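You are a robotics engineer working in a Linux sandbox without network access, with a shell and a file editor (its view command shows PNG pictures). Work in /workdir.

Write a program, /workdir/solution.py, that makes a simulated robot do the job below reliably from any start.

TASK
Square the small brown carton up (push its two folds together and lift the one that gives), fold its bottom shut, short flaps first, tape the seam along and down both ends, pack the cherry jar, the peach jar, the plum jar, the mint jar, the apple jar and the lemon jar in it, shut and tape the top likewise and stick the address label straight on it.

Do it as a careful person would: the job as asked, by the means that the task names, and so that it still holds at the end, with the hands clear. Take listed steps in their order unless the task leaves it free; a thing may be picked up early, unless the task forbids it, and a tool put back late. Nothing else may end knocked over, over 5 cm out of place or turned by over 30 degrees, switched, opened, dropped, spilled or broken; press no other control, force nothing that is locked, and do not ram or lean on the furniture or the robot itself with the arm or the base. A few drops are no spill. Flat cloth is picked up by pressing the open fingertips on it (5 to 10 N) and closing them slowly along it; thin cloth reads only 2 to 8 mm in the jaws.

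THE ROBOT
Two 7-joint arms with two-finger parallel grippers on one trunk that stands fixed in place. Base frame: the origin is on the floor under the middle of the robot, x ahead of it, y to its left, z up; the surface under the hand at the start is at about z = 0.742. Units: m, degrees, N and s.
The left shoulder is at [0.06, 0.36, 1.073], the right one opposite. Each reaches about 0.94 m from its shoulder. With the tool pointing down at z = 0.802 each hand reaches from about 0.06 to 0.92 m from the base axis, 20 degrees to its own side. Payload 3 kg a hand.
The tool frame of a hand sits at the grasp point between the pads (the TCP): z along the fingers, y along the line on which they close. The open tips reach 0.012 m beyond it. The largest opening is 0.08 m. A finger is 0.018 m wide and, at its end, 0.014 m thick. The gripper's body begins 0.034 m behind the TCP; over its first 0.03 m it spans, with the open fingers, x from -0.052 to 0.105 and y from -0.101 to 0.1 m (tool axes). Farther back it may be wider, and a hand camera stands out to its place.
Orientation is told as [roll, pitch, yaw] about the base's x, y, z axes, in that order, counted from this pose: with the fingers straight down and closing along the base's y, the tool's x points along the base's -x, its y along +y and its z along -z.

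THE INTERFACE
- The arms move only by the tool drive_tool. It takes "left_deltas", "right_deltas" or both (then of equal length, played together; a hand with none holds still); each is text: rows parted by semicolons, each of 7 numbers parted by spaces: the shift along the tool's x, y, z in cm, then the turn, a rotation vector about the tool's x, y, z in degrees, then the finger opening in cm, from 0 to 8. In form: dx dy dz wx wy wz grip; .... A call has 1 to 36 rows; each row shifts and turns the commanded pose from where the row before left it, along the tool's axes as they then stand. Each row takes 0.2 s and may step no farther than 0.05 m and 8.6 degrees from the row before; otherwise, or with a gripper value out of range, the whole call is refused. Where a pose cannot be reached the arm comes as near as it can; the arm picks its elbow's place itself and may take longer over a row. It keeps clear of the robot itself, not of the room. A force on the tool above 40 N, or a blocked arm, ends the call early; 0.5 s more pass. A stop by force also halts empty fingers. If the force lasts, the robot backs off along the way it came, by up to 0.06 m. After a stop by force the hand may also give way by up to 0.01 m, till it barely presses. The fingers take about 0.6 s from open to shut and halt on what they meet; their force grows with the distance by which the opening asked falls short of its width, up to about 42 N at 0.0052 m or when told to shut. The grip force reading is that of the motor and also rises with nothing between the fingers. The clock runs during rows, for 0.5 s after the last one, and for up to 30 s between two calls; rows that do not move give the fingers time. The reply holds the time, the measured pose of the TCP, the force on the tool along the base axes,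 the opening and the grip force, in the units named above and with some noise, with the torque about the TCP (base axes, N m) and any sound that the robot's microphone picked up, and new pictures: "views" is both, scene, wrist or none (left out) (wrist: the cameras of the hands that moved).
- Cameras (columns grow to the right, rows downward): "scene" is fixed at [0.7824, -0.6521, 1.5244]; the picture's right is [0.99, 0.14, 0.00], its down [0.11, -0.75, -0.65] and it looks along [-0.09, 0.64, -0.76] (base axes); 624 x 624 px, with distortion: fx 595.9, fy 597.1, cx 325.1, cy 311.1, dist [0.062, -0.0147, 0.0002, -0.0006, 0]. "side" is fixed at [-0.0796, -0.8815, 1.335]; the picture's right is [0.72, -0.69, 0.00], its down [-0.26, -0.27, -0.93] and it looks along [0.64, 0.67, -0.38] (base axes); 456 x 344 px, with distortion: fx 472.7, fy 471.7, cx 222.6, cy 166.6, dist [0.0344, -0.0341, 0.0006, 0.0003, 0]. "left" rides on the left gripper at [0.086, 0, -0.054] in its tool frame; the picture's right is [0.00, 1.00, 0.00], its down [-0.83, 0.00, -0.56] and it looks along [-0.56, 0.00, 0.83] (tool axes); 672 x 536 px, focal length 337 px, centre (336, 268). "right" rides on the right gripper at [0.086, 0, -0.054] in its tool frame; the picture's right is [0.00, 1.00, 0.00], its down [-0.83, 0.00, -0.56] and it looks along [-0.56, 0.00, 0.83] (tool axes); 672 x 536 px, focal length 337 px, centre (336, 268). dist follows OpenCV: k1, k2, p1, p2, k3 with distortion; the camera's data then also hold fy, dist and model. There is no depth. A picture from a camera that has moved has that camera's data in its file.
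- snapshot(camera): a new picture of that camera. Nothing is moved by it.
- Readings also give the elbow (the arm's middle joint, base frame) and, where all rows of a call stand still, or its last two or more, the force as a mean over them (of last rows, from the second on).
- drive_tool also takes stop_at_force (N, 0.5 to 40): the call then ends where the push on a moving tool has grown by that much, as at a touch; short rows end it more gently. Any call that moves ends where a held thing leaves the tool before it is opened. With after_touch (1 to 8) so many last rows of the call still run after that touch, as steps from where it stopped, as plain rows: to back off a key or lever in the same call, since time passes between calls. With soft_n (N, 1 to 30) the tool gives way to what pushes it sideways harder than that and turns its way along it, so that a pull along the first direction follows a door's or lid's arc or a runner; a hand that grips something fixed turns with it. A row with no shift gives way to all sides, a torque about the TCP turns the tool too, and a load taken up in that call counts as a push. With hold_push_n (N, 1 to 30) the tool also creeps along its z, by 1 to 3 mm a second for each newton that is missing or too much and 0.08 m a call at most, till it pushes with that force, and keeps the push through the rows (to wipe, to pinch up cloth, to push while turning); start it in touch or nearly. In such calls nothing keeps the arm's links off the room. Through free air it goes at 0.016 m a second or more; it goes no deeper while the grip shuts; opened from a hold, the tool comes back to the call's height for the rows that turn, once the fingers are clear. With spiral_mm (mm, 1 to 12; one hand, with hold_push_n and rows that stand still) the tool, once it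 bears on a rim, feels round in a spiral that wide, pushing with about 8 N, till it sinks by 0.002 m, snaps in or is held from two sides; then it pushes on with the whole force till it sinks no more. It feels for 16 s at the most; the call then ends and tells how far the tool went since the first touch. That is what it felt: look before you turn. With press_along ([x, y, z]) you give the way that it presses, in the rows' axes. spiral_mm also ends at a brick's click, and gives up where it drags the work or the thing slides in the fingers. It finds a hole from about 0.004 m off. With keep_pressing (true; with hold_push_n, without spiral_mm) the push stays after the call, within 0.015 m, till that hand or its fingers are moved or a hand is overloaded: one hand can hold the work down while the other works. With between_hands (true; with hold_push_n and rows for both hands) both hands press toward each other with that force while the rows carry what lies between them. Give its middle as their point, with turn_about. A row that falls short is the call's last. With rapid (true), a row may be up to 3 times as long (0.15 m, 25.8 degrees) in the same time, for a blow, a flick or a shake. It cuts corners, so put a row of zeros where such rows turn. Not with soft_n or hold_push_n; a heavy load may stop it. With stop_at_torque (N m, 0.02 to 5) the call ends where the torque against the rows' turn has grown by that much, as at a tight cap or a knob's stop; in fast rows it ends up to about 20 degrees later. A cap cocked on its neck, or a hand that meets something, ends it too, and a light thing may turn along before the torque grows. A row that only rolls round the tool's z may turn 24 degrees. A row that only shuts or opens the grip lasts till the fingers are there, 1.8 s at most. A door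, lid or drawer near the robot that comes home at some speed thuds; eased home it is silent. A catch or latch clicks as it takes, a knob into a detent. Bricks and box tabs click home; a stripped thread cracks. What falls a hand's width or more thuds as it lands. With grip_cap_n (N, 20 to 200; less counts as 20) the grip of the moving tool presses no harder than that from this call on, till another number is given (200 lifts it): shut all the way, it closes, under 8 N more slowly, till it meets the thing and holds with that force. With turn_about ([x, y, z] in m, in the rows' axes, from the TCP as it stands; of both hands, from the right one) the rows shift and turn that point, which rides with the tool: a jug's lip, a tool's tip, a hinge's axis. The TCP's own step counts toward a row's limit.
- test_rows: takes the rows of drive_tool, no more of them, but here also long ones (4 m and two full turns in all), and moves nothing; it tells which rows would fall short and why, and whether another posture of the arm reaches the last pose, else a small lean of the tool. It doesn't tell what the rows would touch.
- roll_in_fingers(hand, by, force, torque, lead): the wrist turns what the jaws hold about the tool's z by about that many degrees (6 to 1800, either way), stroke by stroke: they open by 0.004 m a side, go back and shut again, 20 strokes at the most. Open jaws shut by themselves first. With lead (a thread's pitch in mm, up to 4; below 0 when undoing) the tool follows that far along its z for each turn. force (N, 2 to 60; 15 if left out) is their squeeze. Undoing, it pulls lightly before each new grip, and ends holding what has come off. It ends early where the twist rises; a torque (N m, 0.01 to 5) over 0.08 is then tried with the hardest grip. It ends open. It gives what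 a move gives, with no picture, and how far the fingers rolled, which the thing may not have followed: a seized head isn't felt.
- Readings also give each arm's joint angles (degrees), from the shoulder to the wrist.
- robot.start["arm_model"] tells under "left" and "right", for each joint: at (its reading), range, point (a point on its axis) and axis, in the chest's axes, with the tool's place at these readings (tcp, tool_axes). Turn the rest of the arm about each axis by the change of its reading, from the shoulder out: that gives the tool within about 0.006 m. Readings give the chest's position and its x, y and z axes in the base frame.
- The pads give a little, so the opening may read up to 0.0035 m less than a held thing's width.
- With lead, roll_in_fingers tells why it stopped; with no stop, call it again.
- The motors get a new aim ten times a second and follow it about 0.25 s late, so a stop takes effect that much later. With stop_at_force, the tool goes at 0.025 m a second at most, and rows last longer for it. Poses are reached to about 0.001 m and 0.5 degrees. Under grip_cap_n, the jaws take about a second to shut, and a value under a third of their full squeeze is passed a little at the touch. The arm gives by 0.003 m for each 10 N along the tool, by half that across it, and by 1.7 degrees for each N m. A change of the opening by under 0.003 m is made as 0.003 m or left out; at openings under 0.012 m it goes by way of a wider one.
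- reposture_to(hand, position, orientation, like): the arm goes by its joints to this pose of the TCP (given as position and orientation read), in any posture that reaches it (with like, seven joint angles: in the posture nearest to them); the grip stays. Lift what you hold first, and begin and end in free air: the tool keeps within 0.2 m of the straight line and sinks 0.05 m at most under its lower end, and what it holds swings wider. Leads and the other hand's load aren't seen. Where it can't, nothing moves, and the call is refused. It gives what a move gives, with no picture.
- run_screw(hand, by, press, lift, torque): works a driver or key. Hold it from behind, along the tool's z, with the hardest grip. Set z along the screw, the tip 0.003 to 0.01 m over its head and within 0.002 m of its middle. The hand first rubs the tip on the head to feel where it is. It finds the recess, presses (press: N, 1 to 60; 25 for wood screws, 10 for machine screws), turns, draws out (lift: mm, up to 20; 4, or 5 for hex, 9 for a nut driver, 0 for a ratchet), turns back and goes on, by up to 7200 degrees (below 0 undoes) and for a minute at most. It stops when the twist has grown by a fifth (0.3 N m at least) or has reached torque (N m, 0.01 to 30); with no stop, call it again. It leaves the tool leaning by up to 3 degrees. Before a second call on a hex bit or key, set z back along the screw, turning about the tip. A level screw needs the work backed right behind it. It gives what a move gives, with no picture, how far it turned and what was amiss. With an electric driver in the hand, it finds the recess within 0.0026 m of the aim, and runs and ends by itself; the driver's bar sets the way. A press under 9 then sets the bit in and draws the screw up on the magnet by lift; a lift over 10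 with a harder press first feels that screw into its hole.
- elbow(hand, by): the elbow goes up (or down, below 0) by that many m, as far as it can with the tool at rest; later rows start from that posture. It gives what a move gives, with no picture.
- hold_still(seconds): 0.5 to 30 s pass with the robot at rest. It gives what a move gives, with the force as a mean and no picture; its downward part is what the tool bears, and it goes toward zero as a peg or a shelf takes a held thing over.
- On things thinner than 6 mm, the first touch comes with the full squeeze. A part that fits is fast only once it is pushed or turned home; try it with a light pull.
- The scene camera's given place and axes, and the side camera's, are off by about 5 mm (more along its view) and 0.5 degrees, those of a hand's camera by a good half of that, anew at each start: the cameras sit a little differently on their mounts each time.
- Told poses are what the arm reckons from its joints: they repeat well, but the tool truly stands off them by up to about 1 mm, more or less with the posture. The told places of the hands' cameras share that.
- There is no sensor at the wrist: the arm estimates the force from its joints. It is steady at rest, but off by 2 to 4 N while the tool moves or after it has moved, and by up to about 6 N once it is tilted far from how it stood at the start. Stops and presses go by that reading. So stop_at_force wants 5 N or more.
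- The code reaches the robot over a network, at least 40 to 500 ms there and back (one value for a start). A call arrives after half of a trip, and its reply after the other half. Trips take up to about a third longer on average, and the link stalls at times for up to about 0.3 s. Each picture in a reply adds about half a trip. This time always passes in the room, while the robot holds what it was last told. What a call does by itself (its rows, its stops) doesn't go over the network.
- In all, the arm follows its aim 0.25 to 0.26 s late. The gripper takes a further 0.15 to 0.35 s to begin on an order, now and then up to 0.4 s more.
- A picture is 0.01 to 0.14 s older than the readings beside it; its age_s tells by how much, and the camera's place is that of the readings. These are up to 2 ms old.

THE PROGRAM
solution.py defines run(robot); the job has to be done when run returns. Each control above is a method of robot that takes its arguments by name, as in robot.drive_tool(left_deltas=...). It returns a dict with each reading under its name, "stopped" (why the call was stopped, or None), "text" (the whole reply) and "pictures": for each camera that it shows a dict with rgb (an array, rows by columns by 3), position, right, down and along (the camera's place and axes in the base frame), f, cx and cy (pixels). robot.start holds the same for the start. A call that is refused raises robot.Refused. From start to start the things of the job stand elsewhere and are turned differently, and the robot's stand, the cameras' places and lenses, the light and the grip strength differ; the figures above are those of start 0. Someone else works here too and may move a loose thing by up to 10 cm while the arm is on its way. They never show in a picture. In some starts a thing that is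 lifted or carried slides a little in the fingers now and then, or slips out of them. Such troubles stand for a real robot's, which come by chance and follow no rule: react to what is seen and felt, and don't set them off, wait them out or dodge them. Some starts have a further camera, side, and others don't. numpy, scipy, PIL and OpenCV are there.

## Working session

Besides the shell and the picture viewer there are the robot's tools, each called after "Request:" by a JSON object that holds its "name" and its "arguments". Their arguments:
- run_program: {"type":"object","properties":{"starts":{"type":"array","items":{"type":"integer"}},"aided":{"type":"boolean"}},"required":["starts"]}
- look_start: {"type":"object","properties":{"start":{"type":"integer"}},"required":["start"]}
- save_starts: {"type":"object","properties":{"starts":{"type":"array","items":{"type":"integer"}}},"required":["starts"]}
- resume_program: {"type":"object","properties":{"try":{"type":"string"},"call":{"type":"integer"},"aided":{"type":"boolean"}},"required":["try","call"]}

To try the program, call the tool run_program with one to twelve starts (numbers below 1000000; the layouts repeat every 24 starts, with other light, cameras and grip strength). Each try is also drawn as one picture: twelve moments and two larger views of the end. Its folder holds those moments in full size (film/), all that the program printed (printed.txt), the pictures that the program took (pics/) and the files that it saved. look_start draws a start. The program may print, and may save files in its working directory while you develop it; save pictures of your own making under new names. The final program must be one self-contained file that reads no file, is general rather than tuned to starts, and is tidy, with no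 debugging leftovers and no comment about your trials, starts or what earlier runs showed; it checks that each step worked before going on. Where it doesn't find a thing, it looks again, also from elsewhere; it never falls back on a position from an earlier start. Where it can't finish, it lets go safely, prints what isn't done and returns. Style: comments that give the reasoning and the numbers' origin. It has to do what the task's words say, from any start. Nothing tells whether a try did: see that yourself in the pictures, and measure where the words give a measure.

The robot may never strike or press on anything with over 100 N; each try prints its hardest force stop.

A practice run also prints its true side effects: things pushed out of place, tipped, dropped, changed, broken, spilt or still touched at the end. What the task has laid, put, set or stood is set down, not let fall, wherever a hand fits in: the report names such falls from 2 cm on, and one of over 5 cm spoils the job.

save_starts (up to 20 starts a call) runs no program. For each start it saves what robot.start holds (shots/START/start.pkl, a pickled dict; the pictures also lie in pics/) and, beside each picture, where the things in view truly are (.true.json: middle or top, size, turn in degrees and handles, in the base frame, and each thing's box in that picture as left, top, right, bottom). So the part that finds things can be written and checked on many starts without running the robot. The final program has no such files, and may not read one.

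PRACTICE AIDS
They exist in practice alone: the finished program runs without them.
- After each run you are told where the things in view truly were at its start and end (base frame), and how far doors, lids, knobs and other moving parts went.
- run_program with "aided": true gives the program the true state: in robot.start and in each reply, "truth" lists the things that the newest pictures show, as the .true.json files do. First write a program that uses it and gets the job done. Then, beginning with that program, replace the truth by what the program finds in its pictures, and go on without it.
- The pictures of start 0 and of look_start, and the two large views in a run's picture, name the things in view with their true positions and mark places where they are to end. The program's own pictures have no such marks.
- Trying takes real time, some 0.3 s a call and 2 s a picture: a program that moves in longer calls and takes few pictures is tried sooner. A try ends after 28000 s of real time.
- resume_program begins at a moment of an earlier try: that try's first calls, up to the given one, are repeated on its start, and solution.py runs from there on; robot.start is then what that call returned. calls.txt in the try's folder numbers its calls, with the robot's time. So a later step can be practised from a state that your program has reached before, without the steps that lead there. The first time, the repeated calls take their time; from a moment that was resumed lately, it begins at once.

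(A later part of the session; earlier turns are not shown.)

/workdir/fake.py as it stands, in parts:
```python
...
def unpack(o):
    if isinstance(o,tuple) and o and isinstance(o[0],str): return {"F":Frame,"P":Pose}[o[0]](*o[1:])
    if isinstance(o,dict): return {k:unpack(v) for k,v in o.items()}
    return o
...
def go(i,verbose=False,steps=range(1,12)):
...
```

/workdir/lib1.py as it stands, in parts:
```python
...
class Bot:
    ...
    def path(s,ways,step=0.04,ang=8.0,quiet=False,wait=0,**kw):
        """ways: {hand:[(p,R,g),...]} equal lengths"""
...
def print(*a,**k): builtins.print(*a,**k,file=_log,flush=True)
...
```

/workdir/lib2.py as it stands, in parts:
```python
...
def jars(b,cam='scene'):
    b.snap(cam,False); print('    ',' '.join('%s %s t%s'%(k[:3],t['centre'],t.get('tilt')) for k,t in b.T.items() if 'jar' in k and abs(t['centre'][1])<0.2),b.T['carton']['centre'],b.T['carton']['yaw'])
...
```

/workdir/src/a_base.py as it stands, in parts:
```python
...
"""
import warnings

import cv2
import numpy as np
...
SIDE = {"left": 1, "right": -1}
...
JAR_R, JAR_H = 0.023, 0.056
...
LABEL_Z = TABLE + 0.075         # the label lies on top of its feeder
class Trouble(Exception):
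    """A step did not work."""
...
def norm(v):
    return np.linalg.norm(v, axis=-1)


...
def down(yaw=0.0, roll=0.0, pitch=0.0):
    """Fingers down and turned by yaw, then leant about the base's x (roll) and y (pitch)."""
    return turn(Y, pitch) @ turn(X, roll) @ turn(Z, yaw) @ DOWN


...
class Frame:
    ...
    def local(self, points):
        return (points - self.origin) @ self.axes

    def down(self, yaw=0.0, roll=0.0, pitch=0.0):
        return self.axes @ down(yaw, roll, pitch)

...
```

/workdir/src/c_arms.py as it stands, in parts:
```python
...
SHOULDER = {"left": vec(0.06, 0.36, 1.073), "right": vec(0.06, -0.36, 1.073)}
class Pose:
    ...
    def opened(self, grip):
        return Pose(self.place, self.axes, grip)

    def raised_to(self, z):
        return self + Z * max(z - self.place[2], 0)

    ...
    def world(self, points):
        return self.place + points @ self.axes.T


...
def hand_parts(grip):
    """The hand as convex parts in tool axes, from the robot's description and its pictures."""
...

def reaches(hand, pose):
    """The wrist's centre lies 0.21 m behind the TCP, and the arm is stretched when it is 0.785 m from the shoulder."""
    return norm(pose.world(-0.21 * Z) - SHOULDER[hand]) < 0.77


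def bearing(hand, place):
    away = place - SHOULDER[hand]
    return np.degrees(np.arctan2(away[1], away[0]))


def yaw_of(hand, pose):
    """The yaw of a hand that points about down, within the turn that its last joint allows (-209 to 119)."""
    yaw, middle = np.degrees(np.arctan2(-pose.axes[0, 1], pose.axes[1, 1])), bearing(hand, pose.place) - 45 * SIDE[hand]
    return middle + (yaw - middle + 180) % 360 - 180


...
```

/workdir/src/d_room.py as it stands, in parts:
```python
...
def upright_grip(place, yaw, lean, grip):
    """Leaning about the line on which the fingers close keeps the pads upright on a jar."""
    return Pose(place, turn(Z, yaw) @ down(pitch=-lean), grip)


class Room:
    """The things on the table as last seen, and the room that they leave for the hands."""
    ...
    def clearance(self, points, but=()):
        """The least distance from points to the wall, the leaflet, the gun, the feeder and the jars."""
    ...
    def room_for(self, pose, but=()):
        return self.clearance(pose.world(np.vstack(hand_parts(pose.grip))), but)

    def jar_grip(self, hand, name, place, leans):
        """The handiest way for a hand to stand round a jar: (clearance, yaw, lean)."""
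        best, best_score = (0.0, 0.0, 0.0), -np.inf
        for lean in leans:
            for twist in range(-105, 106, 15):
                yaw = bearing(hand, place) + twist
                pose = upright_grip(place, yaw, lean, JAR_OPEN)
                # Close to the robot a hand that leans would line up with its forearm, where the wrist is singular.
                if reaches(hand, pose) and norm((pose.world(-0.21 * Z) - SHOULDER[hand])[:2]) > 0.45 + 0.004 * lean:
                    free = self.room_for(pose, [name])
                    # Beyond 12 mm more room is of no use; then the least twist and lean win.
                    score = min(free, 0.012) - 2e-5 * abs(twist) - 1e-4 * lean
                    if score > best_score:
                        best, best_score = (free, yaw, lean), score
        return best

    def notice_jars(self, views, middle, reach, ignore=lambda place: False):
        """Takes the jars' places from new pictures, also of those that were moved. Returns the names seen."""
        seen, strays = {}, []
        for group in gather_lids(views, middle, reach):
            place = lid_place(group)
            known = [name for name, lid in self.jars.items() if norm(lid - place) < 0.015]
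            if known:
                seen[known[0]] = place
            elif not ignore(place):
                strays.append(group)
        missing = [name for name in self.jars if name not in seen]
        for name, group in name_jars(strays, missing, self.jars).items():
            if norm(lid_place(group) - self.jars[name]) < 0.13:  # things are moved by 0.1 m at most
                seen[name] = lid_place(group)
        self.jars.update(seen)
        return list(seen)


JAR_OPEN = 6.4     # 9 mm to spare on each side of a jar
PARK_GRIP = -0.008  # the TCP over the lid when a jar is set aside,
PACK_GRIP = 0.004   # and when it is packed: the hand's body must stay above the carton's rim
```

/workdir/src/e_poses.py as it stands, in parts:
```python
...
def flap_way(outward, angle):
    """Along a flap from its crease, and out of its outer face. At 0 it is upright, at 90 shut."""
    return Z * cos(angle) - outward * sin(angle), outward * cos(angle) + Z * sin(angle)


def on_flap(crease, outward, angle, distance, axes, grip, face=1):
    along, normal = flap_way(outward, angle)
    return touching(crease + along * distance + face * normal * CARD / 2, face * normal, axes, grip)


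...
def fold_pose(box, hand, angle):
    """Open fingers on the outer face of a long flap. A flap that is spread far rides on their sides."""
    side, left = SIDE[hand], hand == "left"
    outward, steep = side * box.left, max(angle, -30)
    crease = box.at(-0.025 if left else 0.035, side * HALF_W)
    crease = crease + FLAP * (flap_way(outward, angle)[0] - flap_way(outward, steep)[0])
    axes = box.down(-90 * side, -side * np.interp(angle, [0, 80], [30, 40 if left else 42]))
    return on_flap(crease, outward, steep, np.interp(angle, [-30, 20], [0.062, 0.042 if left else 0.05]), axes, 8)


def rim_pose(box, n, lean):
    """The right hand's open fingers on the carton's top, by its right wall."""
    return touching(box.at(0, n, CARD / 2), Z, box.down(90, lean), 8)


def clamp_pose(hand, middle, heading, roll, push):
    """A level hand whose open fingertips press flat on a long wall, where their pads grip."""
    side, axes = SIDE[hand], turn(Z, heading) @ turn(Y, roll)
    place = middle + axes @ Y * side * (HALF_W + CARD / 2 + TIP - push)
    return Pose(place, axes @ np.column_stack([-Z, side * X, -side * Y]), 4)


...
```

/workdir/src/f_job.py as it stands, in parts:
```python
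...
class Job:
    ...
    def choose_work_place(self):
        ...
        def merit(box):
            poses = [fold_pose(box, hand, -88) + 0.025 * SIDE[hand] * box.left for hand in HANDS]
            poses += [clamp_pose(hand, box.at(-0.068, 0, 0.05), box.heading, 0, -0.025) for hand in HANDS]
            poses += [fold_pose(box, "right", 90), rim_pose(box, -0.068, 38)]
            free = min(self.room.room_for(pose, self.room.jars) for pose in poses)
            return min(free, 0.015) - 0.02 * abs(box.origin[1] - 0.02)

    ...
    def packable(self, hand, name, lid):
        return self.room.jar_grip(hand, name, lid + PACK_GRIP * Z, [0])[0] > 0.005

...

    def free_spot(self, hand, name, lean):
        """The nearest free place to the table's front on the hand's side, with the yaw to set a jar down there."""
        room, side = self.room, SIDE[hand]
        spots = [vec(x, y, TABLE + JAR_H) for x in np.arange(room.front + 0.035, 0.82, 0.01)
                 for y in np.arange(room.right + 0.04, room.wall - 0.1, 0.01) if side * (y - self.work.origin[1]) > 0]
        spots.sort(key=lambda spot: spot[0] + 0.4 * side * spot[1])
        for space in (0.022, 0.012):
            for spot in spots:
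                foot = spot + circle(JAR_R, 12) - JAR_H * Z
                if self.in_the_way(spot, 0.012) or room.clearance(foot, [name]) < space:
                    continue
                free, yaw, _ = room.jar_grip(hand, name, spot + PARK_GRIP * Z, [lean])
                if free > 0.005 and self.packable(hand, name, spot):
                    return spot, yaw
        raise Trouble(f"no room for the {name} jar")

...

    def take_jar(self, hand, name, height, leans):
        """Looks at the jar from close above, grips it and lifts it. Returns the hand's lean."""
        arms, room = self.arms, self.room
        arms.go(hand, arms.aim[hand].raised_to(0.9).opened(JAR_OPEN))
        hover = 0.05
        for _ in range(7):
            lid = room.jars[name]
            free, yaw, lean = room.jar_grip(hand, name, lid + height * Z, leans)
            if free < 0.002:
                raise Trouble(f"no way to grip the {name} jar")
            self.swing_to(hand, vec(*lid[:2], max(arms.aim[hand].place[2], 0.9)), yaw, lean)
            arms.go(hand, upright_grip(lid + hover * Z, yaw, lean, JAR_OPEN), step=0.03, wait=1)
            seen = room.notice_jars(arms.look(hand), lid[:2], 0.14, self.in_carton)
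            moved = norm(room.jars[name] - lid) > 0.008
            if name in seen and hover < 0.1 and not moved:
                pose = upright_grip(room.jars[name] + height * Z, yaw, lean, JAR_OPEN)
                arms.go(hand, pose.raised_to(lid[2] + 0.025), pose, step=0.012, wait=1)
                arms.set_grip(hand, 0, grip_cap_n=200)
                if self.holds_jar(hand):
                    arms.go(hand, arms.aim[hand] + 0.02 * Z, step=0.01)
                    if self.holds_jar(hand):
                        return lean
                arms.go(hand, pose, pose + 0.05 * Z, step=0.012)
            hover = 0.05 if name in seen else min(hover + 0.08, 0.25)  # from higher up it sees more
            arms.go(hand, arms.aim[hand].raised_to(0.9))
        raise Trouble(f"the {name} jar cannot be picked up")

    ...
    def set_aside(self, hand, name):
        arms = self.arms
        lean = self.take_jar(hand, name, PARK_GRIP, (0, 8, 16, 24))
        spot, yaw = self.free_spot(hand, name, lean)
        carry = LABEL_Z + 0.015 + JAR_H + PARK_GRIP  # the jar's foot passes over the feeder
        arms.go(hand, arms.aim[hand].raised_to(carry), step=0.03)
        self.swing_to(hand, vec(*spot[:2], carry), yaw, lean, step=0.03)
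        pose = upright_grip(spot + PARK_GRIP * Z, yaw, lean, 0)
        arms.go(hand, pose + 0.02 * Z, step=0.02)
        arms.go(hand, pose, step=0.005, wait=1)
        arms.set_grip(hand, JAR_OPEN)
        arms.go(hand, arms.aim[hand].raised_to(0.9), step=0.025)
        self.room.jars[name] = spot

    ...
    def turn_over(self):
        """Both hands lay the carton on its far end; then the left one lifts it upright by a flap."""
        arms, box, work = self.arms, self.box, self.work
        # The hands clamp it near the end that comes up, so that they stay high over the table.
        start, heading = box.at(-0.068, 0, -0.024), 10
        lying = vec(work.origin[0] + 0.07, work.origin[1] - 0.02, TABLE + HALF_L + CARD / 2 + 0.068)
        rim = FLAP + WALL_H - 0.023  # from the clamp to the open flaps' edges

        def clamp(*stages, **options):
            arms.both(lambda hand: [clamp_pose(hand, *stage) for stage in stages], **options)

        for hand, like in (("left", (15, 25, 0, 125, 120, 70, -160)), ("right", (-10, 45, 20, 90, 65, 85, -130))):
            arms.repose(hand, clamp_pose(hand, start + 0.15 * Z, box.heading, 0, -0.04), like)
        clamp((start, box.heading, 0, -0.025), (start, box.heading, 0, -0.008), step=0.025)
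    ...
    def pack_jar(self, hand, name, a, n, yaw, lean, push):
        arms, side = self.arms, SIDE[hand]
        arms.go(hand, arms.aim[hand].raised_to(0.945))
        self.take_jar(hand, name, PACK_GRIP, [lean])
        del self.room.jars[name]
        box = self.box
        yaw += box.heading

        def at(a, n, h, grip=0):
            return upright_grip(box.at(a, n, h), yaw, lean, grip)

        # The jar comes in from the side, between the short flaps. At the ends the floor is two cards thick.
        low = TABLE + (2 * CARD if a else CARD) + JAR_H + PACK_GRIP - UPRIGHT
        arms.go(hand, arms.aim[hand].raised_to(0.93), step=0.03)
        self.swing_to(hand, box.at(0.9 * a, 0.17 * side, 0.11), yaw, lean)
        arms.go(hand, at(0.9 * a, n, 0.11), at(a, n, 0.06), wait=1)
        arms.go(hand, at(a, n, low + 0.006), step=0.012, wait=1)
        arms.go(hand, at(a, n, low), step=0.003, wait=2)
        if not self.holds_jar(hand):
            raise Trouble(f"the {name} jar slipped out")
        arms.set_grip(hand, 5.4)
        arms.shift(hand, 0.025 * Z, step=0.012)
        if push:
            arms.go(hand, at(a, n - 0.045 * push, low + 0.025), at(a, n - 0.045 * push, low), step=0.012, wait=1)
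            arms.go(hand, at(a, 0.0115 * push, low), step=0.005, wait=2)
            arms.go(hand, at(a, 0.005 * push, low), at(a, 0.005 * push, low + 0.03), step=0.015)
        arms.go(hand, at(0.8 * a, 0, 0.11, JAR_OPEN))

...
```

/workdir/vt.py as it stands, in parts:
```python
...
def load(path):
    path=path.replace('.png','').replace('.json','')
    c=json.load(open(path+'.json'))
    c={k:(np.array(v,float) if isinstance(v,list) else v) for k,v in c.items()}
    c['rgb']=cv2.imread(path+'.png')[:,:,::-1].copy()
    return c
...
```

```bash
cd /workdir; grep -n -A8 "RP" runs/046_start0/log.txt | tail -14 | cut -c1-200 | sed 's/F \[.*g/g/'; python3 - <<'E'
p='/workdir/src/d_room.py'; s=open(p).read()
old=s[s.index("        for lean in leans:"):s.index("                pose = upright_grip(place, yaw, lean, JAR_OPEN)")]
s=s.replace(old,'''        for lean in leans:
            for twist in range(-105, 196, 15):  # as far as the last joint goes
                yaw = bearing(hand, place) - SIDE[hand] * twist
''')
s=s.replace("0.004 * lean:","0.004 * abs(lean):").replace("1e-4 * lean\n","1e-4 * abs(lean)\n")
open(p,'w').write(s)
p='/workdir/src/f_job.py'; s=open(p).read()
s=s.replace("(0, 8, 16, 24))","range(-32, 33, 8))").replace("room.front + 0.035","room.front + 0.045")
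open(p,'w').write(s)
E
(python3 fake.py 1 3 s1 > v/f1.txt &  python3 fake.py 6 7 s1 > v/f2.txt; wait); cat v/f1.txt v/f2.txt | cut -c1-190
```

```text
7-   r [0.6191, -0.3, 0.9] [-0.1, -14.9, 0.0] g 0.0701 0.0 [8, 13, -2, 135, -4, 17, 10]  
8-   r [0.6795, -0.5505, 0.8014] [-0.1, -4.8, -0.1] g 0.045 42.0 [-14, 38, -3, 108, 6, 30, -22]  
9-   r [0.6866, 0.0203, 0.8932] [0.1, -5.0, 18.1] g 0.045 41.6 [26, 42, 7, 85, -8, 49, 18]  
--
32:  RP r [0.4999, -0.0996, 1.0501] [10.1, -20.1, 17.9] g 0.0546 0.1 [10, -14, 21, 143, 21, 29, -6]  
33:  RP l [0.7205, 0.1201, 1.0502] [18.0, -0.1, -161.9] g 0.0 33.0 [-11, 26, 33, 94, 1, 53, -144]  
34-   l [0.7687, 0.0727, 0.8971] [18.0, 0.1, -161.9] g 0.0 32.3 [-1, 48, 27, 82, -8, 43, -140]  
35-   r [0.4955, -0.029, 0.8953] [9.9, -19.9, 17.9] g 0.0 32.9 [15, 13, 20, 142, -6, 4, 20]  
36-   l [0.6814, 0.052, 0.8368] [12.2, 0.3, -162.0] g 0.0 32.4 [3, 42, 24, 100, -13, 33, -132]  
37-   r [0.5854, -0.0143, 0.8368] [8.1, -20.1, 18.2] g 0.0 33.1 [21, 30, 10, 124, -12, 5, 21]  
38-  snap scene  [0.665, -0.051, 0.789] yaw -159.0 tilt 90; rito 105.4; leto 102.4; riwa 90.5; lewa 90.5; ribo 89.8; lebo 89.8; bawa 89.5
39-   l [0.7222, 0.0458, 0.9917] [15.7, 0.0, -162.0] g 0.0 32.8 [-2, 35, 31, 89, -7, 50, -135]  
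40-   r [0.543, -0.0074, 0.9876] [9.0, -19.7, 18.2] g 0.0 32.8 [14, 8, 22, 131, 0, 21, 15]  
41-  snap scene  [0.665, -0.051, 0.789] yaw -159.0 tilt 90; rito 58.7; leto 57.0; riwa 90.5; lewa 90.5; frto -82.6; bato -83.9; bawa 89.5
LAYOUT 1 work [ 0.613  0.11  20.   ] flat [ 0.658  0.096 13.249] wall 0.684 gun [0.71  0.482 6.594] label [ 0.76  -0.247 -0.168]
  open_by_folds:1017 lr renv 2 l[1,35,5,124,2,20,-74] r[37,53,-17,87,42,45,-17]
   parked ch 0.62,0.36>0.59,0.47 pe 0.72,0.38>0.59,0.54 le 0.90,-0.15>0.59,-0.15
LAYOUT 3 work [ 0.613  0.02  20.   ] flat [ 0.688  0.009 -7.443] wall 0.588 gun [ 0.739  0.408 -3.576] label [ 0.729 -0.343 -5.28 ]
   parked ch 0.60,0.29>0.59,0.30 pe 0.72,0.24>0.59,0.37 pl 0.85,0.29>0.59,0.44 mi 0.64,-0.23>0.59,-0.23 ap 0.93,-0.31>0.59,-0.30
LAYOUT 6 work [ 0.613  0.12  20.   ] flat [ 0.661  0.104 14.671] wall 0.687 gun [ 0.683  0.505 12.558] label [ 0.736 -0.233  6.584]
  TROUBLE square the carton up no way to grip the mint jar
LAYOUT 7 work [ 0.613  0.1   20.   ] flat [ 0.732  0.115 -9.239] wall 0.690 gun [0.733 0.478 0.907] label [ 0.766 -0.25   2.627]
  TROUBLE square the carton up no way to grip the mint jar
```

```bash
cd /workdir; cat > v/t.py <<'E'
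import sys; sys.path.insert(0,'/workdir')
from fake import *
for i in (6,7):
    ck=unpack(pickle.load(open(f'/workdir/v/lay{i}.pkl','rb'))); r=Room(); r.__dict__.update(ck['room'])
    lid=r.jars['mint']; print(lid,r.label.local(lid),r.leaflet.local(lid))
    for h in (-0.008,0.004):
      for lean in (-40,-32,-24,16,24,32,40):
        print(h,'%3d'%lean,' '.join('%4s'%('%d'%(1000*r.room_for(p,['mint'])) if reaches('right',p) else '.') for t in range(-105,196,15) for p in [upright_grip(lid+h*Z,bearing('right',lid)+t,lean,6.4)]))
E
python3 v/t.py
```

```text
[ 0.87932798 -0.15699912  0.798     ] [ 0.1508631   0.05886564 -0.019     ] [-0.00150013 -0.27618806  0.056     ]
-0.008 -40    .    .    .    .    .    .    .    .    .    .    .    .    .    .    .    .    0    0    0    0    0
-0.008 -32    .    .    .    .    .    .    .    .    .    .    .    .    .    .    .    .    .    0    0    0    0
-0.008 -24    .    .    .    .    .    .    .    .    .    .    .    .    .    .    .    .    .    .    0    1    0
-0.008  16    .    .    .    .    .    .    .    .    .    .    .    .    .    .    .    .    .    .    .    .    .
-0.008  24    .    .    .    .    .    .    0    0    0    .    .    .    .    .    .    .    .    .    .    .    .
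-0.008  32    .    .    .    .    .    0    0    0    0    0    .    .    .    .    .    .    .    .    .    .    .
-0.008  40    .    .    .    .    0    0    0    0    0    0    0    .    .    .    .    .    .    .    .    .    .
0.004 -40    .    .    .    .    .    .    .    .    .    .    .    .    .    .    .    .    0    0    0    0    0
0.004 -32    .    .    .    .    .    .    .    .    .    .    .    .    .    .    .    .    .    2    0    0    0
0.004 -24    .    .    .    .    .    .    .    .    .    .    .    .    .    .    .    .    .    .    0    1    0
0.004  16    .    .    .    .    .    .    .    .    .    .    .    .    .    .    .    .    .    .    .    .    .
0.004  24    .    .    .    .    .    .    0    0    0    .    .    .    .    .    .    .    .    .    .    .    .
0.004  32    .    .    .    .    .    0    0    0    0    0    .    .    .    .    .    .    .    .    .    .    .
0.004  40    .    .    .    .    0    0    0    0    0    0    0    .    .    .    .    .    .    .    .    .    .
[ 0.89818156 -0.1904731   0.798     ] [ 0.13514457  0.05297899 -0.019     ] [ 0.01938229 -0.30765898  0.056     ]
-0.008 -40    .    .    .    .    .    .    .    .    .    .    .    .    .    .    .    .    .    0    0    0    0
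-0.008 -32    .    .    .    .    .    .    .    .    .    .    .    .    .    .    .    .    .    0    0    0    0
-0.008 -24    .    .    .    .    .    .    .    .    .    .    .    .    .    .    .    .    .    .    .    .    .
-0.008  16    .    .    .    .    .    .    .    .    .    .    .    .    .    .    .    .    .    .    .    .    .
-0.008  24    .    .    .    .    .    .    .    .    .    .    .    .    .    .    .    .    .    .    .    .    .
-0.008  32    .    .    .    .    .    0    0    0    0    0    .    .    .    .    .    .    .    .    .    .    .
-0.008  40    .    .    .    .    .    0    0    0    0    0    .    .    .    .    .    .    .    .    .    .    .
0.004 -40    .    .    .    .    .    .    .    .    .    .    .    .    .    .    .    .    .    0    0    0    0
0.004 -32    .    .    .    .    .    .    .    .    .    .    .    .    .    .    .    .    .    0    0    0    0
0.004 -24    .    .    .    .    .    .    .    .    .    .    .    .    .    .    .    .    .    .    .    .    .
0.004  16    .    .    .    .    .    .    .    .    .    .    .    .    .    .    .    .    .    .    .    .    .
0.004  24    .    .    .    .    .    .    .    .    .    .    .    .    .    .    .    .    .    .    .    .    .
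0.004  32    .    .    .    .    .    0    0    0    0    0    .    .    .    .    .    .    .    .    .    .    .
0.004  40    .    .    .    .    .    0    0    0    0    0    .    .    .    .    .    .    .    .    .    .    .
```

```bash
cd /workdir; python3 - <<'E'
p='/workdir/src/c_arms.py'; s=open(p).read()
old=s[s.index("def reaches"):s.index("def bearing")]
s=s.replace(old,'''def reaches(hand, pose):
    """By the arm's model the wrist lies 0.21 m behind the TCP and 0.088 m aside, up to 0.719 m from the shoulder."""
    way = (pose.world(-0.21 * Z) - SHOULDER[hand]) @ pose.axes
    return np.hypot(way[2], norm(way[:2]) - 0.088) < 0.705


''')
open(p,'w').write(s)
p='/workdir/src/d_room.py'; s=open(p).read()
old=s[s.index("    def jar_grip"):s.index("    def notice_jars")]
s=s.replace(old,'''    def jar_grip(self, hand, name, lid, heights, leans):
        """The handiest way to stand round a jar, as (yaw, lean, height), or None."""
        best, best_score = None, -np.inf
        for height, lean, twist in product(heights, leans, np.arange(-105, 196, 7.5)):  # as the last joint allows
            # Beyond 12 mm more room is of no use; then the least twist and lean and the deepest grip win.
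            cost = 2e-5 * abs(twist) + 1e-4 * abs(lean) + 0.2 * height
            if 0.012 - cost < best_score:
                continue
            yaw = bearing(hand, lid) - SIDE[hand] * twist
            pose = upright_grip(lid + height * Z, yaw, lean, JAR_OPEN)
            # Close to the robot a hand that leans would line up with its forearm, where the wrist is singular.
            if reaches(hand, pose) and norm((pose.world(-0.21 * Z) - SHOULDER[hand])[:2]) > 0.45 + 0.004 * abs(lean):
                free = min(self.room_for(pose, [name]), 0.012)
                if free > 0.003 and free - cost > best_score:
                    best, best_score = (yaw, lean, height), free - cost
        return best

''')
open(p,'w').write(s)
p='/workdir/src/a_base.py'; s=open(p).read()
s=s.replace("import warnings\n","import warnings\nfrom itertools import product\n")
open(p,'w').write(s)
p='/workdir/src/f_job.py'; s=open(p).read()
s=s.replace("return self.room.jar_grip(hand, name, lid + PACK_GRIP * Z, [0])[0] > 0.005","return all(self.room.jar_grip(hand, name, lid, [PACK_GRIP], [lean]) for lean in (0, 5))")
s=s.replace("def free_spot(self, hand, name, lean):","def free_spot(self, hand, name, lean, height):")
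s=s.replace('''                free, yaw, _ = room.jar_grip(hand, name, spot + PARK_GRIP * Z, [lean])
                if free > 0.005 and self.packable(hand, name, spot):
                    return spot, yaw''','''                grip = room.jar_grip(hand, name, spot, [height], [lean])
                if grip and self.packable(hand, name, spot):
                    return spot, grip[0]''')
s=s.replace("def take_jar(self, hand, name, height, leans):","def take_jar(self, hand, name, heights, leans):").replace("Returns the hand's lean.","Returns the grip's lean and height.")
s=s.replace('''            free, yaw, lean = room.jar_grip(hand, name, lid + height * Z, leans)
            if free < 0.002:
                raise Trouble(f"no way to grip the {name} jar")
''','''            grip = room.jar_grip(hand, name, lid, heights, leans)
            if not grip:
                raise Trouble(f"no way to grip the {name} jar")
            yaw, lean, height = grip
''').replace("                        return lean\n","                        return lean, height\n")
s=s.replace('''        lean = self.take_jar(hand, name, PARK_GRIP, range(-32, 33, 8))
        spot, yaw = self.free_spot(hand, name, lean)
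        carry = LABEL_Z + 0.015 + JAR_H + PARK_GRIP''','''        lean, height = self.take_jar(hand, name, (PARK_GRIP, PACK_GRIP), sorted(range(-32, 33, 4), key=abs))
        spot, yaw = self.free_spot(hand, name, lean, height)
        carry = LABEL_Z + 0.015 + JAR_H + height''').replace("upright_grip(spot + PARK_GRIP * Z, yaw, lean, 0)","upright_grip(spot + height * Z, yaw, lean, 0)")
s=s.replace("self.take_jar(hand, name, PACK_GRIP, [lean])","self.take_jar(hand, name, [PACK_GRIP], [lean])")
open(p,'w').write(s)
p='/workdir/fake.py'; s=open(p).read()
s=s.replace("    j0=dict","    tj=job.take_jar\n    def tj2(h,n,*a):\n        o=tj(h,n,*a)\n        if abs(o[0])>5: print('   grip',n,o,'yaw %.0f'%yaw_of(h,A.aim[h]),'free %.4f'%job.room.room_for((A.aim[h]-0.02*Z).opened(6.4),[n]))\n        return o\n    job.take_jar=tj2\n    j0=dict").replace("q6=.004","q6=.002")
open(p,'w').write(s)
E
time (python3 fake.py 1 3 0 > v/f1.txt &  python3 fake.py 6 7 5 > v/f2.txt; wait); cat v/f1.txt v/f2.txt | cut -c1-190
```

```text
LAYOUT 1 work [ 0.613  0.11  20.   ] flat [ 0.658  0.096 13.249] wall 0.684 gun [0.71  0.482 6.594] label [ 0.76  -0.247 -0.168]
   grip lemon (28, 0.004) yaw 7 free 0.0106
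  open_by_folds:1021 lr renv 2 l[1,35,5,124,2,20,-74] r[36,53,-16,87,41,45,-17]
   parked ch 0.62,0.36>0.59,0.47 pe 0.72,0.38>0.59,0.54 le 0.90,-0.15>0.59,-0.15
LAYOUT 3 work [ 0.613  0.02  20.   ] flat [ 0.688  0.009 -7.443] wall 0.588 gun [ 0.739  0.408 -3.576] label [ 0.729 -0.343 -5.28 ]
   grip apple (-32, -0.008) yaw 191 free 0.0162
   parked ch 0.60,0.29>0.59,0.30 pe 0.72,0.24>0.59,0.37 pl 0.85,0.29>0.59,0.44 mi 0.64,-0.23>0.59,-0.23 ap 0.93,-0.31>0.59,-0.30
LAYOUT 0 work [ 0.613  0.02  20.   ] flat [ 0.71  -0.031 -0.016] wall 0.537 gun [0.669 0.314 8.761] label [ 0.759 -0.396 -0.129]
  swing_to:944 r rq4 34 r[4,58,-2,34,1,72,0]
   grip lemon (16, -0.008) yaw 4 free 0.0115
   parked ch 0.65,0.21>0.59,0.36 pe 0.74,0.18>0.59,0.43 pl 0.81,0.21>0.66,0.40 ap 0.67,-0.26>0.59,-0.25 le 0.90,-0.30>0.59,-0.32
LAYOUT 6 work [ 0.613  0.12  20.   ] flat [ 0.661  0.104 14.671] wall 0.687 gun [ 0.683  0.505 12.558] label [ 0.736 -0.233  6.584]
   grip mint (20, 0.004) yaw -9 free 0.0109
   parked ch 0.64,0.38>0.59,0.53 pe 0.71,0.37>0.64,0.42 mi 0.88,-0.16>0.59,-0.27 ap 0.77,-0.12>0.59,-0.15
  splay:1103 lr arms 7 l[14,14,5,130,22,29,-71] r[28,38,7,90,13,50,-85]
  fold_shut:1139 r rq4 34 r[15,83,50,35,-11,87,-108]
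LAYOUT 7 work [ 0.613  0.1   20.   ] flat [ 0.732  0.115 -9.239] wall 0.690 gun [0.733 0.478 0.907] label [ 0.766 -0.25   2.627]
  TROUBLE square the carton up no way to grip the mint jar
LAYOUT 5 work [ 0.613  0.02  20.   ] flat [ 0.687 -0.045 12.438] wall 0.535 gun [0.757 0.335 5.804] label [ 0.782 -0.393 -1.461]
  swing_to:944 l FAIL LEFT ROW 8 lq4 22 l[10,63,1,22,-1,87,0]
   grip plum (8, -0.008) yaw -11 free 0.0216
   parked ch 0.71,0.18>0.59,0.39 pe 0.63,0.23>0.59,0.32 pl 0.86,0.21>0.68,0.27 ap 0.71,-0.26>0.64,-0.28 le 0.79,-0.29>0.59,-0.41
real	0m43.002s
user	1m13.792s
sys	0m0.080s
```

```bash
cd /workdir; python3 - <<'E'
p='/workdir/src/e_poses.py'; s=open(p).read()
old=s[s.index("    outward, steep = side"):s.index("    return on_flap(crease, outward, steep")]
s=s.replace(old,'''    lean = np.interp(angle, [-88, -65, 0, 80], [20, 30, 30, 40 if left else 42])  # less at first: the camera is low
    outward, steep = side * box.left, max(angle, -lean)
    crease = box.at(-0.025 if left else 0.035, side * HALF_W)
    crease = crease + FLAP * (flap_way(outward, angle)[0] - flap_way(outward, steep)[0])
    axes = box.down(-90 * side, -side * lean)
''')
open(p,'w').write(s)
p='/workdir/src/f_job.py'; s=open(p).read()
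s=s.replace("work.origin[1] - 0.02, TABLE + HALF_L","work.origin[1], TABLE + HALF_L")
s=s.replace('''            poses += [fold_pose(box, "right", 90), rim_pose(box, -0.068, 38)]''','''            poses += [fold_pose(box, "right", 90), rim_pose(box, -0.068, 38),
                      clamp_pose("right", box.origin + (0.07, 0, 0.084), 10, 90, -0.01)]''')
s=s.replace('''        arms.go(hand, arms.aim[hand].raised_to(0.9).opened(JAR_OPEN))
''','''        arms.go(hand, arms.aim[hand].raised_to(TRANSIT).opened(JAR_OPEN))
''').replace("vec(*lid[:2], max(arms.aim[hand].place[2], 0.9))","vec(*lid[:2], TRANSIT)").replace("            arms.go(hand, arms.aim[hand].raised_to(0.9))\n","            arms.go(hand, arms.aim[hand].raised_to(TRANSIT))\n")
s=s.replace("arms.aim[hand].raised_to(0.9), step=0.025","arms.aim[hand].raised_to(TRANSIT), step=0.025").replace("        arms.go(hand, arms.aim[hand].raised_to(0.945))\n","").replace("arms.go(hand, arms.aim[hand].raised_to(0.93), step=0.03)","arms.go(hand, arms.aim[hand].raised_to(TRANSIT), step=0.03)")
open(p,'w').write(s)
p='/workdir/src/d_room.py'; s=open(p).read()
s=s.replace('''            if reaches(hand, pose) and norm((pose.world(-0.21 * Z) - SHOULDER[hand])[:2]) > 0.45 + 0.004 * abs(lean):''','''            cramped = norm((pose.world(-0.21 * Z) - SHOULDER[hand])[:2]) < 0.45 + 0.004 * abs(lean)
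            if reaches(hand, pose) and reaches(hand, pose.raised_to(TRANSIT)) and not cramped:''')
s=s.replace("JAR_OPEN = 6.4 ","TRANSIT = TABLE + 0.19  # the TCP's height on its way: above the upright carton's open flaps\nJAR_OPEN = 6.4 ")
open(p,'w').write(s)
E
cat > v/t.py <<'E'
import sys; sys.path.insert(0,'/workdir')
from fake import *
for i in (7,):
    ck=unpack(pickle.load(open(f'/workdir/v/lay{i}.pkl','rb'))); r=Room(); r.__dict__.update(ck['room'])
    lid=r.jars['mint']
    def f(p):
        w=(p.world(-0.21*Z)-SHOULDER['right'])@p.axes; d=np.hypot(w[2],norm(w[:2])-0.088)
        c=[r.clearance(p.world(x),['mint']) for x in hand_parts(6.4)]
        return '%2d/%d:%d'%(min(c)*1000,np.argmin(c),d*1000)
    for h in (0.004,):
      for lean in (20,24,28,32,36):
        print(h,'%3d'%lean,' '.join(f(upright_grip(lid+h*Z,bearing('right',lid)+t,lean,6.4)) for t in np.arange(-60,1,7.5)))
      for lean in (20,24,28,32,36):
        print(h,'%3d'%-lean,' '.join(f(upright_grip(lid+h*Z,bearing('right',lid)+t,-lean,6.4)) for t in np.arange(135,196,7.5)))
E
python3 v/t.py
```

```text
0.004  20  0/1:739  0/3:732  2/1:726  4/3:720  5/3:716  4/5:712  0/5:710  0/5:708  0/5:708
0.004  24  0/1:734  0/1:726  1/1:719  3/2:713  3/2:707  2/5:703  0/5:701  0/5:699  0/5:698
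0.004  28  0/1:730  0/1:721  0/2:713  0/2:706  0/2:700  0/2:696  0/5:693  0/5:691  0/5:690
0.004  32  0/1:727  0/1:716  0/2:707  0/2:700  0/2:693  0/2:689  0/2:686  0/5:684  0/5:683
0.004  36  0/1:724  0/1:712  0/1:702  0/2:694  0/2:688  0/2:683  0/2:680  0/5:678  0/5:677
0.004 -20  2/0:726  4/3:720  4/4:716  4/4:712  4/4:710  4/4:708  4/4:708  4/4:708  4/4:710
0.004 -24  1/0:719  3/2:713  1/4:707  0/4:703  0/4:701  0/4:699  0/4:698  0/4:699  0/4:701
0.004 -28  0/2:713  0/2:706  0/2:700  0/4:696  0/4:693  0/4:691  0/4:690  0/4:691  0/4:693
0.004 -32  0/2:707  0/2:700  0/2:693  0/2:689  0/2:686  0/4:684  0/4:683  0/4:684  0/4:686
0.004 -36  0/0:702  0/2:694  0/2:688  0/2:683  0/2:680  0/4:678  0/4:677  0/4:678  0/4:680
```

```bash
cd /workdir; python3 - <<'E'
p='/workdir/src/c_arms.py'; s=open(p).read()
old=s[s.index("def reaches"):s.index("def bearing")]
s=s.replace(old,'''def spare_reach(hand, pose):
    """By the arm's model the wrist lies 0.21 m behind the TCP and 0.088 m aside, up to 0.719 m from the shoulder."""
    way = (pose.world(-0.21 * Z) - SHOULDER[hand]) @ pose.axes
    return 0.719 - np.hypot(way[2], norm(way[:2]) - 0.088)


''')
open(p,'w').write(s)
p='/workdir/src/d_room.py'; s=open(p).read()
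old=s[s.index("            if reaches(hand, pose) and"):s.index("                if free > 0.003")]
s=s.replace(old,'''            spare = min(spare_reach(hand, pose), spare_reach(hand, pose.raised_to(TRANSIT)))
            if spare > 0.007 and not cramped:
                free = min(self.room_for(pose, [name]), spare / 2, 0.012)
''')
open(p,'w').write(s)
E
time (python3 fake.py 0 1 2 3 4 5 > v/f1.txt &  python3 fake.py 6 7 8 9 10 11 > v/f2.txt; wait); cat v/f1.txt v/f2.txt | cut -c1-190 | sed 's/flat.*//'
```

```text
LAYOUT 0 work [ 0.613  0.02  20.   ] 
   grip lemon (20, -0.008) yaw 4 free 0.0111
   parked ch 0.65,0.21>0.59,0.36 pe 0.74,0.18>0.59,0.43 pl 0.81,0.21>0.66,0.40 ap 0.67,-0.26>0.59,-0.25 le 0.90,-0.30>0.59,-0.32
LAYOUT 1 work [ 0.613  0.03  20.   ] 
   grip lemon (32, 0.004) yaw 7 free 0.0103
   parked ch 0.62,0.36>0.59,0.47 pe 0.72,0.38>0.59,0.54 ap 0.76,-0.11>0.59,-0.22 le 0.90,-0.15>0.59,-0.29
LAYOUT 2 work [ 0.613  0.02  20.   ] 
   parked ch 0.60,0.32>0.59,0.41 pe 0.69,0.28>0.59,0.48
LAYOUT 3 work [ 0.613  0.02  20.   ] 
   grip apple (-32, -0.008) yaw 191 free 0.0162
   parked ch 0.60,0.29>0.59,0.30 pe 0.72,0.24>0.59,0.37 mi 0.64,-0.23>0.59,-0.23 ap 0.93,-0.31>0.59,-0.30
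LAYOUT 4 work [ 0.613  0.02  20.   ] 
   parked ch 0.62,0.31>0.59,0.32 pe 0.72,0.32>0.59,0.39 pl 0.80,0.33>0.59,0.46 mi 0.76,-0.18>0.59,-0.33 le 0.60,-0.17>0.59,-0.24
LAYOUT 5 work [ 0.613  0.02  20.   ] 
   grip plum (12, -0.008) yaw -11 free 0.0197
   parked ch 0.71,0.18>0.59,0.39 pe 0.63,0.23>0.59,0.32 pl 0.86,0.21>0.68,0.27 ap 0.71,-0.26>0.64,-0.28 le 0.79,-0.29>0.59,-0.41
LAYOUT 6 work [ 0.613  0.04  20.   ] 
   grip mint (20, -0.008) yaw -9 free 0.0073
   parked ch 0.64,0.38>0.59,0.53 pe 0.71,0.37>0.64,0.42 mi 0.88,-0.16>0.79,-0.11 ap 0.77,-0.12>0.59,-0.27
LAYOUT 7 work [ 0.613  0.03  20.   ] 
   grip mint (24, 0.004) yaw -19 free 0.0035
  open_by_folds:1039 lr lenv 0 l[-4,54,5,84,-1,43,-99] r[30,62,8,48,5,60,40]
  open_by_folds:1040 lr lenv 0 l[-1,53,6,85,-1,42,-96] r[18,48,9,88,9,36,26]
  open_by_folds:1043 lr lenv 1 l[-3,53,5,85,-1,43,-98] r[16,45,10,92,10,35,24]
   parked ch 0.65,0.38>0.59,0.24 pe 0.73,0.36>0.59,0.31 pl 0.82,0.38>0.59,0.38 mi 0.90,-0.19>0.76,-0.12 ap 0.67,-0.09>0.59,-0.22
  stand_bottom_up:1062 l llim 4 l[16,23,8,135,-159,44,78]
  stand_bottom_up:1063 l llim 4 l[16,28,7,126,-160,40,77]
  pinch_flap:1098 l llim 4 l[16,28,7,126,-160,40,77]
  stand_bottom_up:1073 l lq6 1 l[7,17,15,109,-5,54,-75]
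LAYOUT 8 work [ 0.613  0.02  20.   ] 
   parked ch 0.64,0.26>0.59,0.33 pe 0.72,0.28>0.59,0.40 pl 0.80,0.25>0.59,0.47 mi 0.63,-0.27>0.59,-0.23
LAYOUT 9 work [ 0.613  0.02  20.   ] 
   parked ch 0.59,0.27>0.59,0.33 pe 0.66,0.27>0.59,0.43 mi 0.65,-0.22>0.59,-0.36
LAYOUT 10 work [ 0.613  0.02  20.   ] 
   parked ch 0.61,0.36>0.59,0.52 pe 0.69,0.35>0.63,0.58 mi 0.61,-0.12>0.59,-0.24 le 0.77,-0.12>0.64,-0.29
LAYOUT 11 work [ 0.613  0.03  20.   ] 
   parked ch 0.63,0.36>0.59,0.51 pe 0.71,0.35>0.59,0.58 pl 0.83,0.36>0.66,0.54 mi 0.59,-0.13>0.59,-0.26 ap 0.79,-0.09>0.77,-0.13 le 0.62,-0.20>0.64,-0.21
real	1m25.163s
user	2m49.019s
sys	0m0.107s
```

```bash
cd /workdir; ls; wc -l src/*; cat mk; cat devtail.py
```

```text
__pycache__
crop.py
devtail.py
fake.py
kin.py
lg
lib0.py
lib1.py
lib2.py
log.txt
mk
mont.py
pics
rp
runs
shots
sim.py
solution.py
src
start0
tr.py
v
vdev.py
vt.py
   89 src/a_base.py
  322 src/b_see.py
  170 src/c_arms.py
   82 src/d_room.py
  102 src/e_poses.py
  663 src/f_job.py
 1428 total
#!/usr/bin/env python3
"""mk final | mk LAST [folder step]"""
import sys,glob,pickle
src=''.join(open(f).read() for f in sorted(glob.glob('/workdir/src/*.py')))
if sys.argv[1]!='final':
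    res=(sys.argv[2],int(sys.argv[3])) if len(sys.argv)>3 else None
    src+=open('/workdir/devtail.py').read()+f'\nLAST={int(sys.argv[1])}\nRESUME={res}\nLET_GO=False\n'
    if res: print('resume call',pickle.load(open('/workdir/runs/%s/ck%d.pkl'%res,'rb'))['n'])
compile(src,'solution.py','exec'); open('/workdir/solution.py','w').write(src)


# ================================================================ DEV
import sys, pickle, os, traceback, glob
np.set_printoptions(precision=4, suppress=True, linewidth=250)
_log = open("log.txt", "w")
def log(*a): print(*a, file=_log, flush=True)
def _pack(o):
    if isinstance(o, Frame): return ("F", *o.pose, o.origin[2])
    if isinstance(o, Pose): return ("P", o.place, o.axes, o.grip)
    if isinstance(o, dict): return {k: _pack(v) for k, v in o.items() if k not in ("robot", "pictures", "truth", "arms", "room")}
    return o
def _unpack(o):
    if isinstance(o, tuple) and o and isinstance(o[0], str): return {"F": Frame, "P": Pose}[o[0]](*o[1:])
    if isinstance(o, dict): return {k: _unpack(v) for k, v in o.items()}
    return o
def _where():
    f = sys._getframe(2); out = []
    while f and len(out) < 2:
        if isinstance(f.f_locals.get("self"), Job) and f.f_code.co_name[0] != "<": out.append("%s:%d" % (f.f_code.co_name, f.f_lineno))
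        f = f.f_back
    return " ".join(out[:1])
class Proxy:
    def __init__(s, r): s.r, s.start, s.Refused, s.n, s.T, s.job, s.hist = r, r.start, r.Refused, 0, {}, None, []; s.truth(r.start)
    def truth(s, rep):
        for t in rep.get("truth", []): s.T[t["name"].replace("small brown ", "")] = dict(t, n=s.n)
    def __getattr__(s, name):
        def call(**k):
            s.n += 1; w = _where(); rep = getattr(s.r, name)(**k); s.truth(rep)
            if name == "snapshot":
                if k["camera"] in HANDS: s.hist.append((s.n, k["camera"], {a: b for a, b in s.job.arms.reply.items() if a not in ("pictures", "truth")}, dict(s.T)))
                return rep
            hands = [k["hand"]] if "hand" in k else [h for h in HANDS if h + "_deltas" in k]
            line = "%d %s %s" % (s.n, w, "RP" if name == "reposture_to" else "")
            for h in hands:
                p = np.array(rep[h + "_position"]); lag = (p - (np.array(k["position"]) if "position" in k else s.job.arms.aim[h].place)) * 1000
                line += " |%s %.3f,%.3f,%.3f lag %.1f,%.1f,%.1f F %.0f,%.0f,%.0f g%.1f q%s" % (h[0], *p, *lag, *rep[h + "_wrist_force"], rep[h + "_opening"] * 1000, ",".join("%.0f" % q for q in rep[h + "_joint angles"]))
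            log(line, *[l for l in rep["text"].split("\n") if "heard" in l or "short by" in l], "STOP " + rep["stopped"] if rep["stopped"] else "")
            return rep
        return call
    def state(s, snap=True):
        if not s.T: return ""
        if snap: s.snapshot(camera="scene")
        T = s.T; out = "TRUTH"
        if "carton left wall" in T and "carton right wall" in T:
            l, r = (np.array(T["carton %s wall" % k]["centre"]) for k in ("left", "right")); c = (l + r) / 2
            out += " box %.4f %.4f %.4f psi %.1f age %d" % (*c, (np.degrees(np.arctan2(*(l - r)[1::-1])) + 90) % 180 - 90, s.n - min(T["carton %s wall" % k]["n"] for k in ("left", "right")))
        if "carton" in T: out += " ctn %s y%s t%s" % (T["carton"]["centre"], T["carton"]["yaw"], T["carton"]["tilt"])
        out += " " + " ".join("".join(w[:2] for w in k.split()[1:3]) + " %.0f" % t["now"] for k, t in T.items() if "now" in t and t["n"] > s.n - 4)
        return out
    def things(s):
        return " ".join("%s %s%s" % (k[:5], ",".join("%.3f" % v for v in t.get("handles", [t["centre"]])[0]), " y%s t%s" % (t["yaw"], t["tilt"]) if "jar" not in k or t["tilt"] > 2 else "") for k, t in s.T.items() if "carton" not in k and "feeder" not in k and "centre" in t)
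_locate = locate
def locate(views, shape, *a, **k):
    F, extra, share = _locate(views, shape, *a, **k)
    log("  LOC %s %s %.4f %.4f %.1f" % (_where(), shape.__name__, *F.pose), np.round(extra, 3 if "gun" in shape.__name__ else 1), "share %.2f" % share)
    if "top" in shape.__name__ or "lying" in shape.__name__: log("     ", PROXY.state(PROXY.n > 8))
    return F, extra, share
_notice = Room.notice_jars
def _notice2(self, *a, **k):
    seen = _notice(self, *a, **k)
    log("  JARS", *["%s %s" % (n[:3], ",".join("%.1f" % v for v in (self.jars[n][:2] - PROXY.T[n + " jar"]["centre"][:2]) * 1000) if n + " jar" in PROXY.T else self.jars[n][:2]) for n in seen])
    return seen
Room.notice_jars = _notice2
def run(robot):
    global PROXY
    P = PROXY = Proxy(robot); first = 0
    if RESUME:
        ck = pickle.load(open(glob.glob("/workdir/runs/%s/ck%d.pkl" % RESUME)[0], "rb")); first = RESUME[1]; P.n = ck["n"]; P.T = ck["T"]; P.start = ck["arms"]["reply"]
    job = P.job = Job(P)
    if RESUME:
        for o, k in ((job, "job"), (job.arms, "arms"), (job.room, "room")): o.__dict__.update(_unpack(ck[k]))
    try:
        for i, (name, step) in enumerate(job.steps()):
            if i < first: continue
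            pickle.dump(dict(job=_pack(job.__dict__), arms=_pack(job.arms.__dict__), room=_pack(job.room.__dict__), n=P.n, T=P.T), open("ck%d.pkl" % i, "wb"))
            if i > LAST: break
            log("== STEP %d %s (call %d, t %.0f)" % (i, name, P.n, job.arms.reply["clock"]))
            step()
            log("   ", P.state()); log("   ", P.things())
            if i == 0: log("    room", job.room.front, job.room.right, job.room.wall, "work", job.work.pose, "mounts", *job.arms.mounts.values(), "jars", *["%s %s" % (n[:3], p[:2]) for n, p in job.room.jars.items()])
        log("== END OK t %.0f" % job.arms.reply["clock"])
    except (Trouble, robot.Refused) as e:
        log("== TROUBLE", e, [f.name + ":%d" % f.lineno for f in traceback.extract_tb(e.__traceback__)][1:]); log("   ", P.state()); log("   ", P.things())
        if LET_GO: job.let_go()
    except Exception:
        log("== CRASH", traceback.format_exc())
    pickle.dump(P.hist, open("hist.pkl", "wb"))
```

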